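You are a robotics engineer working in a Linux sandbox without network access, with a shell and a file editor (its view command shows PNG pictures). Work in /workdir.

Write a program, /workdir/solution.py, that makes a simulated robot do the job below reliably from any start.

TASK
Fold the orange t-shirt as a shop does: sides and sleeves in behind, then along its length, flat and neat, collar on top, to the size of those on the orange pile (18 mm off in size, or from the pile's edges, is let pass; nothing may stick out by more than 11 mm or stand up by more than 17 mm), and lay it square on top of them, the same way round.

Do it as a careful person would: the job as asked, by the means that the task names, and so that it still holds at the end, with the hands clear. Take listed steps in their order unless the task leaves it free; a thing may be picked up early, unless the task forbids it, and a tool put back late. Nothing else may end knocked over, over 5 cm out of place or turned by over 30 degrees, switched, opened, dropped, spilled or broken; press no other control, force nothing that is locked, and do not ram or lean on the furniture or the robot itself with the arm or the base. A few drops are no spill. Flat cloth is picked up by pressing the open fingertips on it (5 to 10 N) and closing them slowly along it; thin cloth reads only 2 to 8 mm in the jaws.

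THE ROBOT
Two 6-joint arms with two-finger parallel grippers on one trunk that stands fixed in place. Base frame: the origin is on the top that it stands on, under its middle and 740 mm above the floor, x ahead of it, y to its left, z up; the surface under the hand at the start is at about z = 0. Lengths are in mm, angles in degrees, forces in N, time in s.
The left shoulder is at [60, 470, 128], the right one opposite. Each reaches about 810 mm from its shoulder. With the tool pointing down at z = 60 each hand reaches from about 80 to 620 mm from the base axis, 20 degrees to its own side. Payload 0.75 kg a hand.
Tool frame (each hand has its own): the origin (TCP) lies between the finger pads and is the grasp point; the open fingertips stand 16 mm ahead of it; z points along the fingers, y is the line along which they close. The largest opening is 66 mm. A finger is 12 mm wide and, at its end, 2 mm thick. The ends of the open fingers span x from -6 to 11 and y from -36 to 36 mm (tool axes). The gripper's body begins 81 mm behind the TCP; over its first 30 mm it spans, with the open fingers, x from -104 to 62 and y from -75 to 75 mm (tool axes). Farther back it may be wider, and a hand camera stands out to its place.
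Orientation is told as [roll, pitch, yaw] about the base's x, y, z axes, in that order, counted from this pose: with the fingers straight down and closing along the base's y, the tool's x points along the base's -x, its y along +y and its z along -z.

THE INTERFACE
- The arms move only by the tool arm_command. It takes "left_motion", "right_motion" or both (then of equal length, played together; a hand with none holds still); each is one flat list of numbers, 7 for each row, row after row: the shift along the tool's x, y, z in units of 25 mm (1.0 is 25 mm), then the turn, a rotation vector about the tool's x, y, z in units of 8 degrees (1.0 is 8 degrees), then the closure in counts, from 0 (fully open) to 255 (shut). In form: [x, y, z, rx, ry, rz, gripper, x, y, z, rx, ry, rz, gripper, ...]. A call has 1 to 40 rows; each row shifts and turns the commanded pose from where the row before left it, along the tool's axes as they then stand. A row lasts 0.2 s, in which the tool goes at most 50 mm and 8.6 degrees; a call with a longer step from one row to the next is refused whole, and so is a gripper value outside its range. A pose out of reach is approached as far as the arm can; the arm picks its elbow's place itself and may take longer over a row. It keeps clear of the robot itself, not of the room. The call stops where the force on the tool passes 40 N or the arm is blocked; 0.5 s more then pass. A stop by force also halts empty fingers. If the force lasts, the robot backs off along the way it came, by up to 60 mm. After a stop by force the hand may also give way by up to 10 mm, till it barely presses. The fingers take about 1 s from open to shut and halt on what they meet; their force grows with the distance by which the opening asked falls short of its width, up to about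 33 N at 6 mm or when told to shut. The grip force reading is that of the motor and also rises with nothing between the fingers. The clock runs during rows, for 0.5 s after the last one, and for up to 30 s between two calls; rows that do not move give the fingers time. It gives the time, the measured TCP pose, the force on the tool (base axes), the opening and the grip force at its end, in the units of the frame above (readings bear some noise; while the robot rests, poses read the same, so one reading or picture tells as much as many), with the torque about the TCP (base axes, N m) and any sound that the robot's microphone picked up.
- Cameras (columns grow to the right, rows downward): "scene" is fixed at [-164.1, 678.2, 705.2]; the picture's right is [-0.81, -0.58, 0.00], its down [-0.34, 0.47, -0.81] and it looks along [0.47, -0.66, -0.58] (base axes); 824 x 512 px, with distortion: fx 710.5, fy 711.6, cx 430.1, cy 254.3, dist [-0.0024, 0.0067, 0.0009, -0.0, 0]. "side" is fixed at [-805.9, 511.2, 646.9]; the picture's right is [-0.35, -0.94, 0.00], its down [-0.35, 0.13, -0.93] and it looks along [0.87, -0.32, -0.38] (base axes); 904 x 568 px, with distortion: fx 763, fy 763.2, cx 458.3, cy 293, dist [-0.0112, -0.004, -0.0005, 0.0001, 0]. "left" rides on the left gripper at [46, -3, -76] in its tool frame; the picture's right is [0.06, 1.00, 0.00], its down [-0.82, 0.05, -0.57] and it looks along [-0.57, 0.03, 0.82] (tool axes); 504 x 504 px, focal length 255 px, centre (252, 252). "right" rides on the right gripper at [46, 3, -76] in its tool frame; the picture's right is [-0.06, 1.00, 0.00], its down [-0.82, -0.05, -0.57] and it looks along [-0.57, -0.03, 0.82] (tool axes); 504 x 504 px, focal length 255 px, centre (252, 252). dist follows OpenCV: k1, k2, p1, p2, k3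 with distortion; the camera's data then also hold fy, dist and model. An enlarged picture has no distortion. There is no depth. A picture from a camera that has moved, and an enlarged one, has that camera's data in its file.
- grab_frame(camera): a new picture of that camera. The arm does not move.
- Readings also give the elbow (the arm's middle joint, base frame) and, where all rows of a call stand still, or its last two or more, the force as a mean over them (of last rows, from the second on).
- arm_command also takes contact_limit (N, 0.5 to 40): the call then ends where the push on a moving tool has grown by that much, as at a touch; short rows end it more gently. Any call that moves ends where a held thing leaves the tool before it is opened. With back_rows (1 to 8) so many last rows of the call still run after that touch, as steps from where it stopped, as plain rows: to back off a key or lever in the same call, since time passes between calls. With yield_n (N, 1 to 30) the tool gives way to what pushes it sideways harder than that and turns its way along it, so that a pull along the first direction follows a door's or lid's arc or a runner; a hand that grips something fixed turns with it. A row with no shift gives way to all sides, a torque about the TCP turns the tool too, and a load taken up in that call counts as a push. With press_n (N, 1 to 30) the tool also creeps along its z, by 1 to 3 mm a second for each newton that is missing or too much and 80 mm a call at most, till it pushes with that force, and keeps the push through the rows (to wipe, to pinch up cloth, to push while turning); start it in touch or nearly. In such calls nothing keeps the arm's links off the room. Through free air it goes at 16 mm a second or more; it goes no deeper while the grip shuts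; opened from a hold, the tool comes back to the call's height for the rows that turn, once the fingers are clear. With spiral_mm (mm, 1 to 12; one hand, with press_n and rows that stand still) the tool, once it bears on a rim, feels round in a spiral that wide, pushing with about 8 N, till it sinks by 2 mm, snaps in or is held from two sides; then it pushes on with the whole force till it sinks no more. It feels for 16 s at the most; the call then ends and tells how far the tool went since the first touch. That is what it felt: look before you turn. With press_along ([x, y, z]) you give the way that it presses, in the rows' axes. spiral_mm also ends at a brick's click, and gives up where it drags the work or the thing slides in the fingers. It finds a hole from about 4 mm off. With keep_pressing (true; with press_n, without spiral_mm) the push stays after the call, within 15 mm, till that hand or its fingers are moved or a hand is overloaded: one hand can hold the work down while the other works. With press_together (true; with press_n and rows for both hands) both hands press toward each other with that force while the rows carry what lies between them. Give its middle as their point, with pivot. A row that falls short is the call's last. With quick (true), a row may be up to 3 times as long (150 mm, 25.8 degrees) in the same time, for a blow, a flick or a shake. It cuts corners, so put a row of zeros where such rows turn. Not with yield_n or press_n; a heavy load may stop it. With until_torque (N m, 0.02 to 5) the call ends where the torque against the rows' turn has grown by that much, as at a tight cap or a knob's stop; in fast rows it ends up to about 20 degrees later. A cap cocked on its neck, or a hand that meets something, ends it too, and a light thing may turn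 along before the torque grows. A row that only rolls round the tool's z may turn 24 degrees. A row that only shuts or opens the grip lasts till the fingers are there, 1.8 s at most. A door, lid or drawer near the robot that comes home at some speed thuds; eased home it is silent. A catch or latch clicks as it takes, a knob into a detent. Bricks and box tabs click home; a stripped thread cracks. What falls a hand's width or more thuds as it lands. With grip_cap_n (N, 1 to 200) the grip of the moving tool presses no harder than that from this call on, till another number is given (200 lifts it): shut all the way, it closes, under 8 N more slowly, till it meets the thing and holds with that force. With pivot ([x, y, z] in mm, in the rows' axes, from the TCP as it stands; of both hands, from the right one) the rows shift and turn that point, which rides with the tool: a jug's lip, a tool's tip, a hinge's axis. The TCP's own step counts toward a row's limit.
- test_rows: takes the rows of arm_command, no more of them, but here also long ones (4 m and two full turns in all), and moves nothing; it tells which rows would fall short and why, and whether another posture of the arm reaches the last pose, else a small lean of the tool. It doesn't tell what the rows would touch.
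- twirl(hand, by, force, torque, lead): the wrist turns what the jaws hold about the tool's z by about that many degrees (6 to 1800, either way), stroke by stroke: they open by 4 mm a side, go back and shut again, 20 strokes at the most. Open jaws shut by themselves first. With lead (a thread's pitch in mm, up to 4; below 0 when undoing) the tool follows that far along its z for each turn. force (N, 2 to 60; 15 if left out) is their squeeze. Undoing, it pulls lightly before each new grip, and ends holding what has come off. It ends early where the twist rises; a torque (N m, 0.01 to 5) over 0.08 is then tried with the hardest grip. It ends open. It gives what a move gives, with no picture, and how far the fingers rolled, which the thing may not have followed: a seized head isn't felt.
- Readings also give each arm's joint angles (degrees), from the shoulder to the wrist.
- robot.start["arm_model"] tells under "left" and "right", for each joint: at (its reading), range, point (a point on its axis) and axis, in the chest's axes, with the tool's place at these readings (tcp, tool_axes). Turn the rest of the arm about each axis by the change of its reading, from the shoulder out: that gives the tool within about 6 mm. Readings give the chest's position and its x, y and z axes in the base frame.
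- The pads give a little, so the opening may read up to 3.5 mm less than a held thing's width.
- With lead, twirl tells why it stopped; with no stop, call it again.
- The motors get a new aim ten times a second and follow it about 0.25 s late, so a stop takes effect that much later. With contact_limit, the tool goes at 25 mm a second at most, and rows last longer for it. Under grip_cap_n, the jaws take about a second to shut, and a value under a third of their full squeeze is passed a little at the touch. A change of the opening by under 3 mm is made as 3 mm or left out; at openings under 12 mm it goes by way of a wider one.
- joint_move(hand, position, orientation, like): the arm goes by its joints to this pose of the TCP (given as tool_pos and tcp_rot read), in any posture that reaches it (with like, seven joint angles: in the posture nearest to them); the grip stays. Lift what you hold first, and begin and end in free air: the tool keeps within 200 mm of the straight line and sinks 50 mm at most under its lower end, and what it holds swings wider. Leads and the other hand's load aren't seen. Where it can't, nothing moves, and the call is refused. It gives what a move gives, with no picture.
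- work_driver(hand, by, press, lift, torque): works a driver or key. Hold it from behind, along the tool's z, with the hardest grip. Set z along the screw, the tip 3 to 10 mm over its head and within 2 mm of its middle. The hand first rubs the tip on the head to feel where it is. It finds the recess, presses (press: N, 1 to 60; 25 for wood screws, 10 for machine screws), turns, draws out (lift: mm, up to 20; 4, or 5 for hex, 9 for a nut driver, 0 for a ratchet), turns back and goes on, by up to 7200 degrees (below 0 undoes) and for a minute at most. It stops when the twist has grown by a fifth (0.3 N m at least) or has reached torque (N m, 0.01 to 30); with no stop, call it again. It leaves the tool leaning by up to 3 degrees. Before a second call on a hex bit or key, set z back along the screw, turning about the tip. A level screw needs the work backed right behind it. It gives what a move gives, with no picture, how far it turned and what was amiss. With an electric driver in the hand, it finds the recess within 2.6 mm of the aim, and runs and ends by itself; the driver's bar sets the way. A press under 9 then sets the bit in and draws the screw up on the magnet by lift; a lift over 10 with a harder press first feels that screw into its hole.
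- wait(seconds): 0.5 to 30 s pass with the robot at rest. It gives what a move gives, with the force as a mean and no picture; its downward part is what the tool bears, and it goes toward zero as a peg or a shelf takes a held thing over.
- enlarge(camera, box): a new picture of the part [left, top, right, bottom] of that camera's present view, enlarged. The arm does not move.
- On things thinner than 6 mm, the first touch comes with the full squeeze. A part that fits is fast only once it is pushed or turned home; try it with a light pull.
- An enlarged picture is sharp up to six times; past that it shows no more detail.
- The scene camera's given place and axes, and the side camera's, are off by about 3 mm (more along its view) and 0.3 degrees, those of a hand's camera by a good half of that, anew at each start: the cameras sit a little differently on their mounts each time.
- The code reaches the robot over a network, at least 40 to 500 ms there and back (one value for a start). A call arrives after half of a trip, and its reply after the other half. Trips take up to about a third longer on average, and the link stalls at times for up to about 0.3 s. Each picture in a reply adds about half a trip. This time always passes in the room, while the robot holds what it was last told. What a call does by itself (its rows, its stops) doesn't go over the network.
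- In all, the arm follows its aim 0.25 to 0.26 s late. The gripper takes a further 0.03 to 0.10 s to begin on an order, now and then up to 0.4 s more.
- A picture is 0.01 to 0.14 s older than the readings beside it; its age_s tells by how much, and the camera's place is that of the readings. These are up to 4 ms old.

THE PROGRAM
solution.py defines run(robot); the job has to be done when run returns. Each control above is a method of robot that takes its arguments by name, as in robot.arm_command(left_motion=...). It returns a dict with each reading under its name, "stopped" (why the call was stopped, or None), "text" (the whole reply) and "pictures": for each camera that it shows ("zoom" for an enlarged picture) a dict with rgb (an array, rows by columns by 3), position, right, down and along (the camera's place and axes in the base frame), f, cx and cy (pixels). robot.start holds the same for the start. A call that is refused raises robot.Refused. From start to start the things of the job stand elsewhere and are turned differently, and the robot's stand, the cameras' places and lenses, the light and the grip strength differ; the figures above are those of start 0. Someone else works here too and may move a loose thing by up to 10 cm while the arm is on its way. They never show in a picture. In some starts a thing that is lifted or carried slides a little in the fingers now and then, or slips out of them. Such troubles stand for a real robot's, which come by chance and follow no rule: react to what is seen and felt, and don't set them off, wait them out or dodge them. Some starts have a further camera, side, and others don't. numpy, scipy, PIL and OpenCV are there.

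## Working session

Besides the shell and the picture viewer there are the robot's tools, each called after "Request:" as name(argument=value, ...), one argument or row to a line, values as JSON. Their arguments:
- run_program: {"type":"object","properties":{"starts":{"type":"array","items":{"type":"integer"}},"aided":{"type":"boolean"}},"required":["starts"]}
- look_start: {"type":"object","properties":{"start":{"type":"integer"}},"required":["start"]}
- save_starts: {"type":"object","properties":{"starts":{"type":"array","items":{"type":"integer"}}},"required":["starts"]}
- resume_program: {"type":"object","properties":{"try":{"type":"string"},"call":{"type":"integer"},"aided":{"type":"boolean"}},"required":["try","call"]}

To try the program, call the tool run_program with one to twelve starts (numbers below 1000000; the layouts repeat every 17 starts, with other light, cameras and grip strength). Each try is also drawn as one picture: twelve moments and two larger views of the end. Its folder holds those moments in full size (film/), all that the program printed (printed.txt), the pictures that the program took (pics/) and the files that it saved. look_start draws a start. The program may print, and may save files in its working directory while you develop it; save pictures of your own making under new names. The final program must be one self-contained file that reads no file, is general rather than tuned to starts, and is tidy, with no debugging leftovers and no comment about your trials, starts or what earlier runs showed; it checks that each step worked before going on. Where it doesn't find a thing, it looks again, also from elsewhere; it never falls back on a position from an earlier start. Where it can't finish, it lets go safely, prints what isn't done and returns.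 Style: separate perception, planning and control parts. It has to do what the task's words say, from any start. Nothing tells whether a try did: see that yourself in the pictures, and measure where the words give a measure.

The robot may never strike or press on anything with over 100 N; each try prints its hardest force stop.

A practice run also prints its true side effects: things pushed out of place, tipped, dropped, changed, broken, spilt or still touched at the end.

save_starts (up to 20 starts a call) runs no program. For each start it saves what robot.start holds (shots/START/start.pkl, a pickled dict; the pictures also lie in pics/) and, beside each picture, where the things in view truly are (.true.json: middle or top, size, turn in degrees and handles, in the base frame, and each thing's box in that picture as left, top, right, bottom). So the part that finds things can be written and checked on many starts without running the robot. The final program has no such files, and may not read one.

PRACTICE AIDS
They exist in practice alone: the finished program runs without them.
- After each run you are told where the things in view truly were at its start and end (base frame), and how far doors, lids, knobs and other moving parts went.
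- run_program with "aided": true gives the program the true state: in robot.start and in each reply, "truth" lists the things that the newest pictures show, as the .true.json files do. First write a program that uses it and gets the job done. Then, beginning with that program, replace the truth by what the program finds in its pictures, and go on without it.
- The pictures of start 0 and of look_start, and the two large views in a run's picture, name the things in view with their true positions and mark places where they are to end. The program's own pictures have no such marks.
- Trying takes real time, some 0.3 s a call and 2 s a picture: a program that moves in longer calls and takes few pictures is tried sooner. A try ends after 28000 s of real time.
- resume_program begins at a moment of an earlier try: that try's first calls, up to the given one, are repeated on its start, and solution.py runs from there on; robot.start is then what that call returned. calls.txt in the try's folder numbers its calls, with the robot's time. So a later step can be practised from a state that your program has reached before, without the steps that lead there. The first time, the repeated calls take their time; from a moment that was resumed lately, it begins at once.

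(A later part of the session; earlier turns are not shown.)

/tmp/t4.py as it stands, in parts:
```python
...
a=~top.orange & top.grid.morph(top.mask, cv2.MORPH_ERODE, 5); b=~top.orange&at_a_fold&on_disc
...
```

View /workdir/runs/031_start202/film.png

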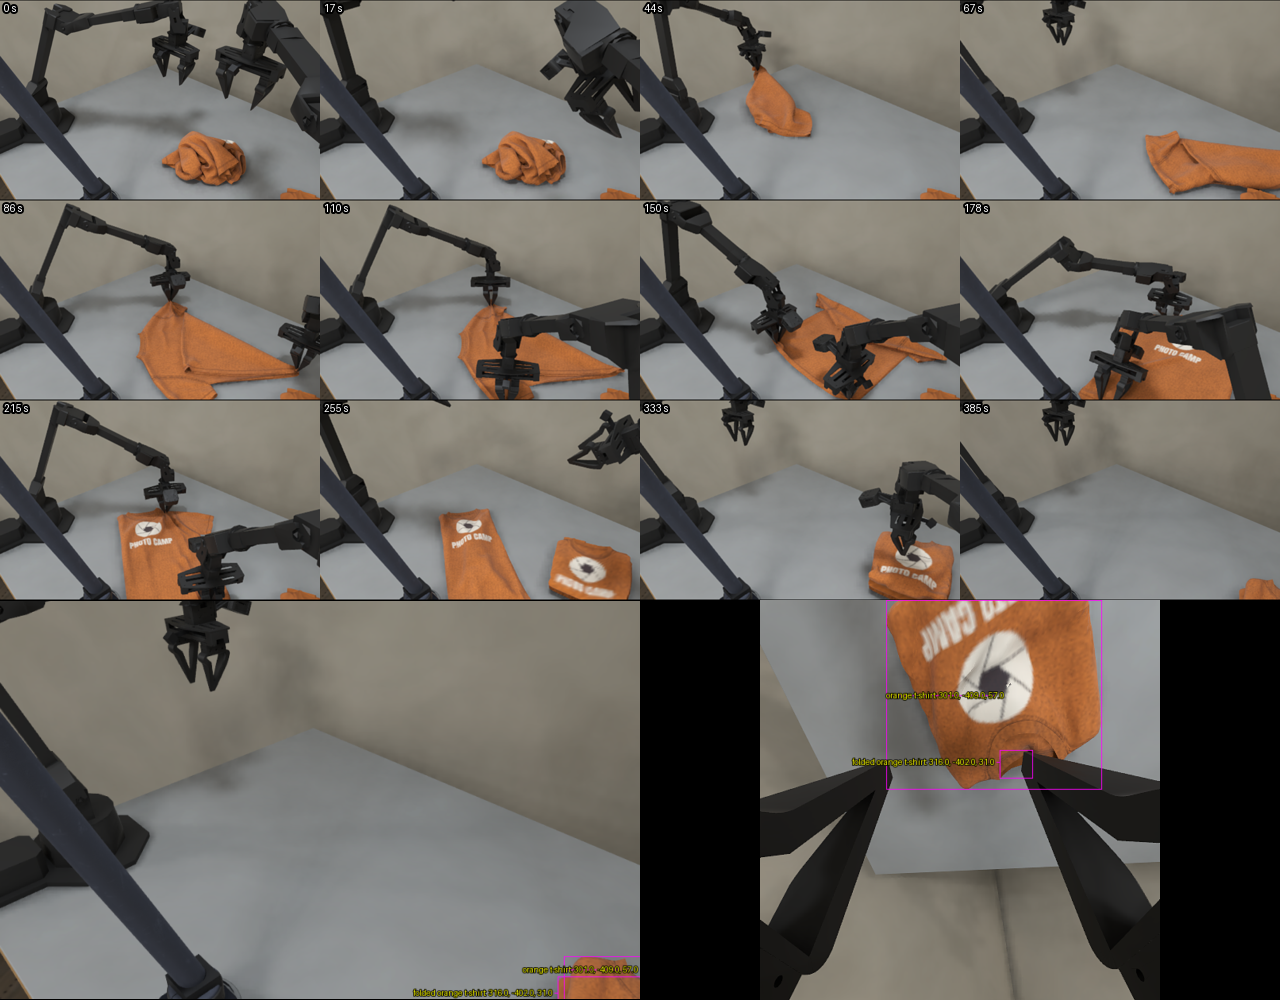

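View /workdir/runs/031_start206/film.png

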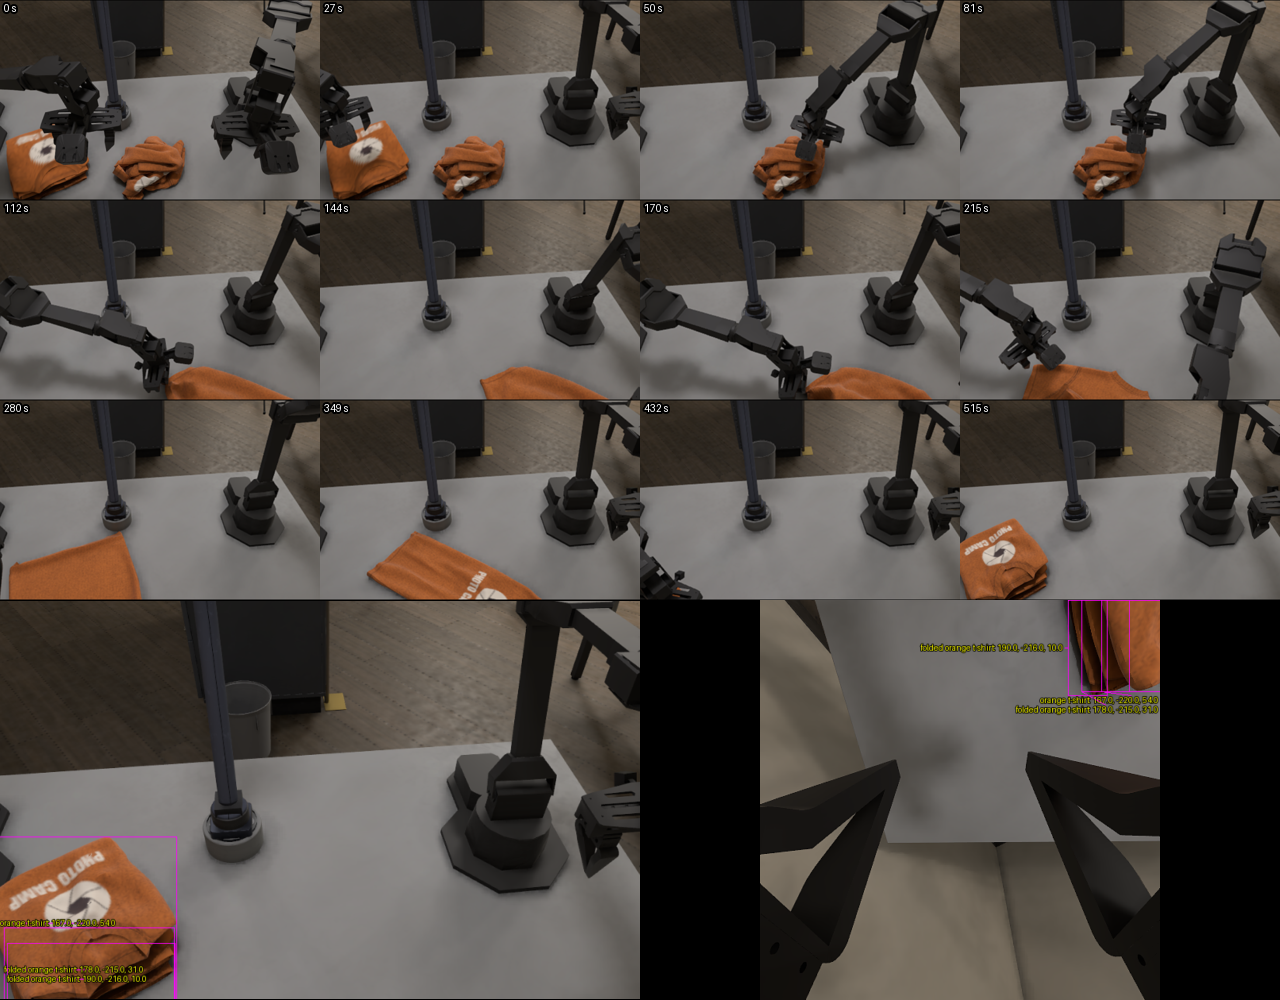

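View /workdir/runs/031_start209/film.png

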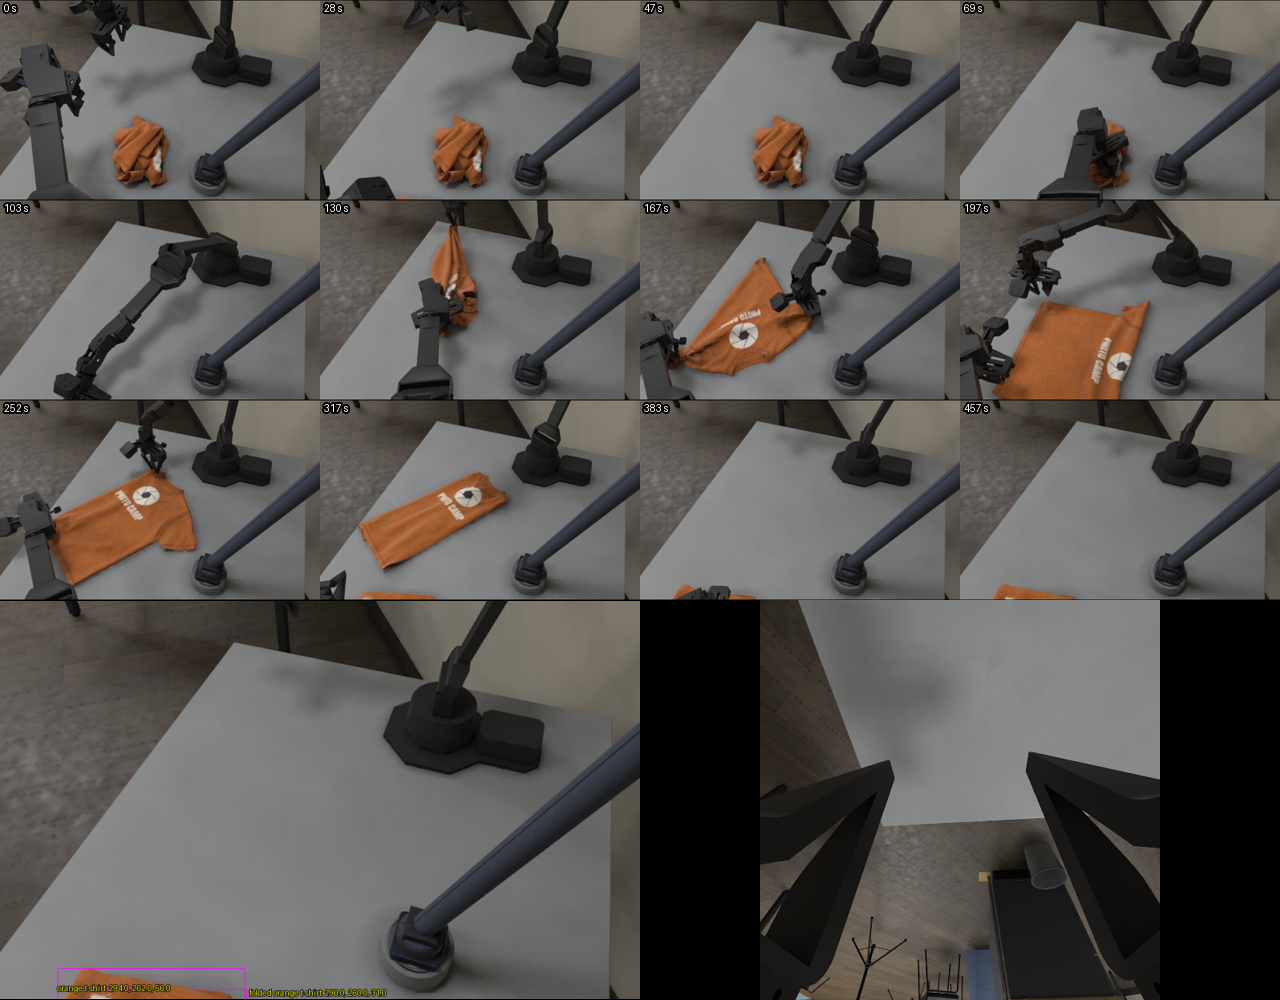

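```bash
cd /workdir; timeout 40 python3 - <<'EOF'
import glob,cv2,numpy as np,ast,builtins
rows=[]
for s in (202,206,209):
    fs=sorted(f for f in glob.glob(f'runs/031_start{s}/pics/*.png') if 'left' in f or 'right' in f)[-4:]
    rows.append(np.hstack([cv2.resize(cv2.imread(f),(400,400)) for f in fs]))
cv2.imwrite('/tmp/a.png',np.vstack(rows))
import solution
t=ast.parse(open('solution.py').read())
bound=set(dir(solution))|set(dir(builtins))
for n in ast.walk(t):
    if isinstance(n,ast.Name) and not isinstance(n.ctx,ast.Load): bound.add(n.id)
    elif isinstance(n,ast.arg): bound.add(n.arg)
    elif isinstance(n,(ast.FunctionDef,ast.ClassDef)): bound.add(n.name)
    elif isinstance(n,ast.ExceptHandler) and n.name: bound.add(n.name)
print('undefined',{n.id for n in ast.walk(t) if isinstance(n,ast.Name) and n.id not in bound}, solution.TIME_LIMIT)
EOF
grep -n -E "#dev|Recorder|OutOfRealTime|open\(|self\.tag" solution.py; tail -9 solution.py
```

```text
undefined set() 2200.0

def run(robot):
    job = Job(robot)
    try:
        undone = job.run()
    except Trouble as trouble:
        job.hands.put_down()
        undone = [str(trouble)]
    print("Not done: %s." % "; ".join(undone) if undone else "The shirt lies folded on the pile.")
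```

View /tmp/a.png

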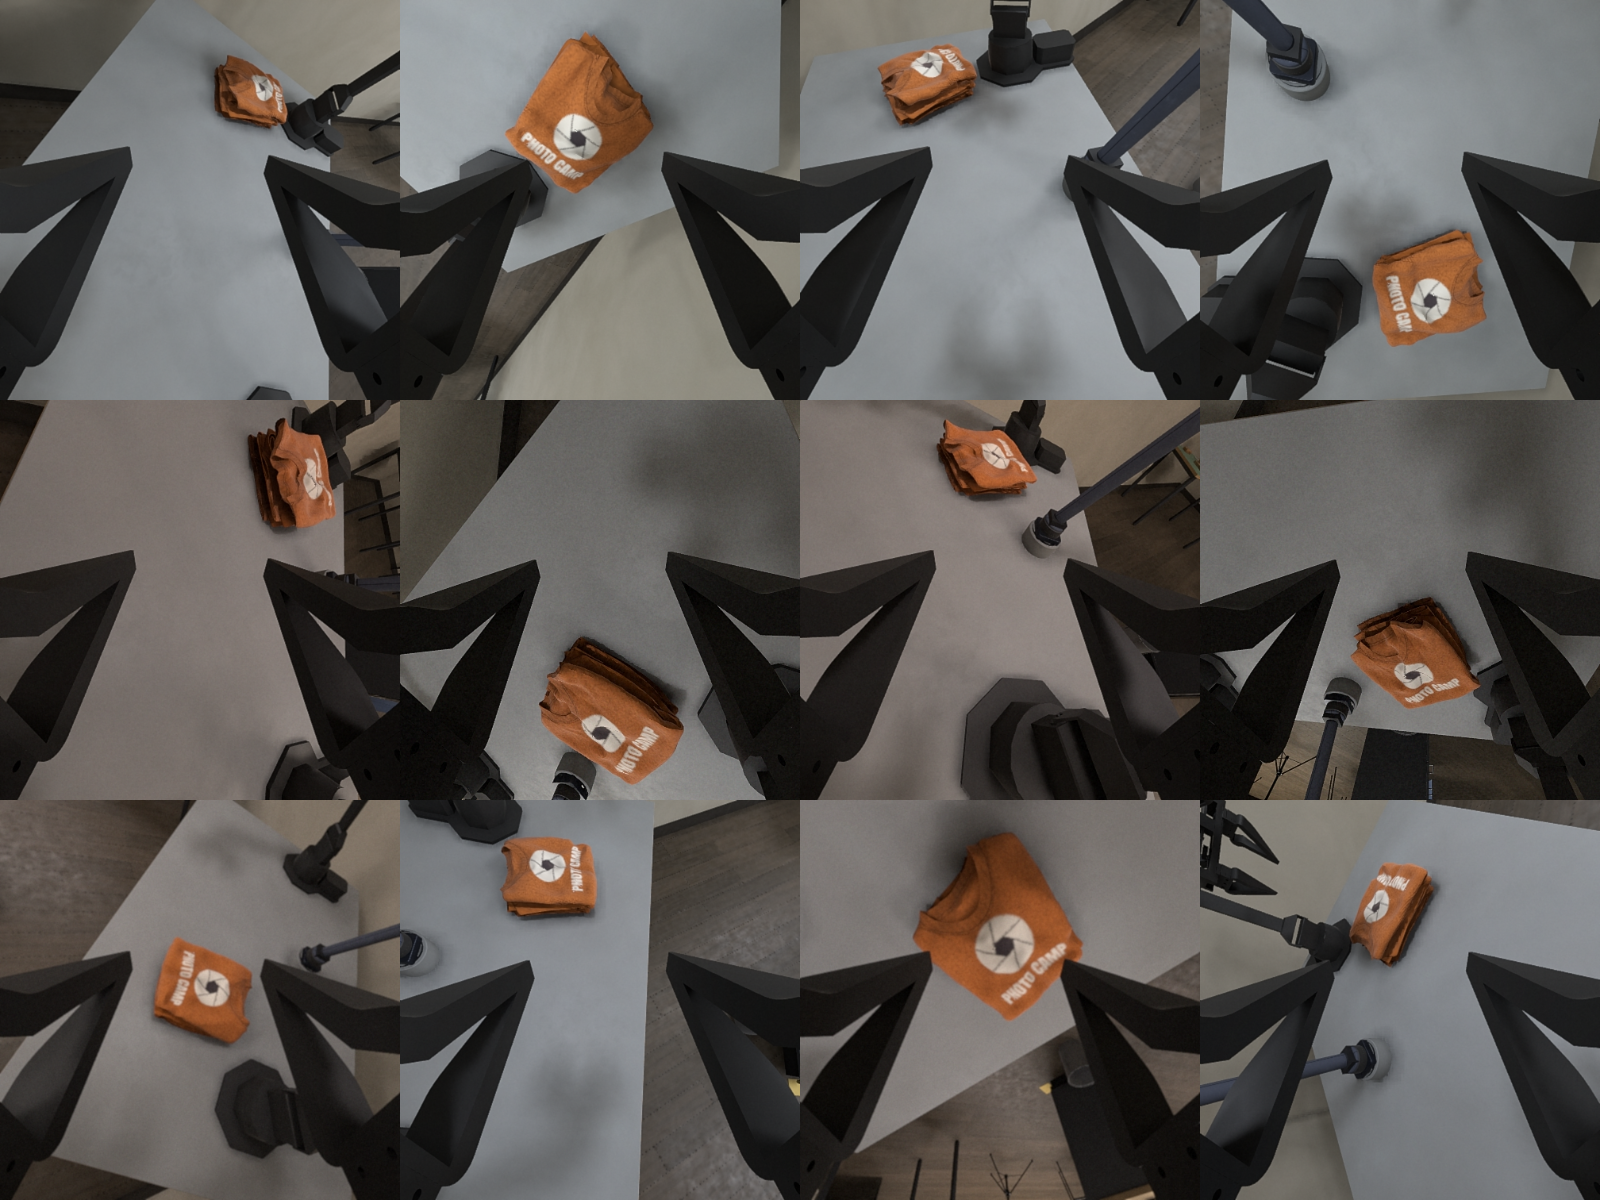

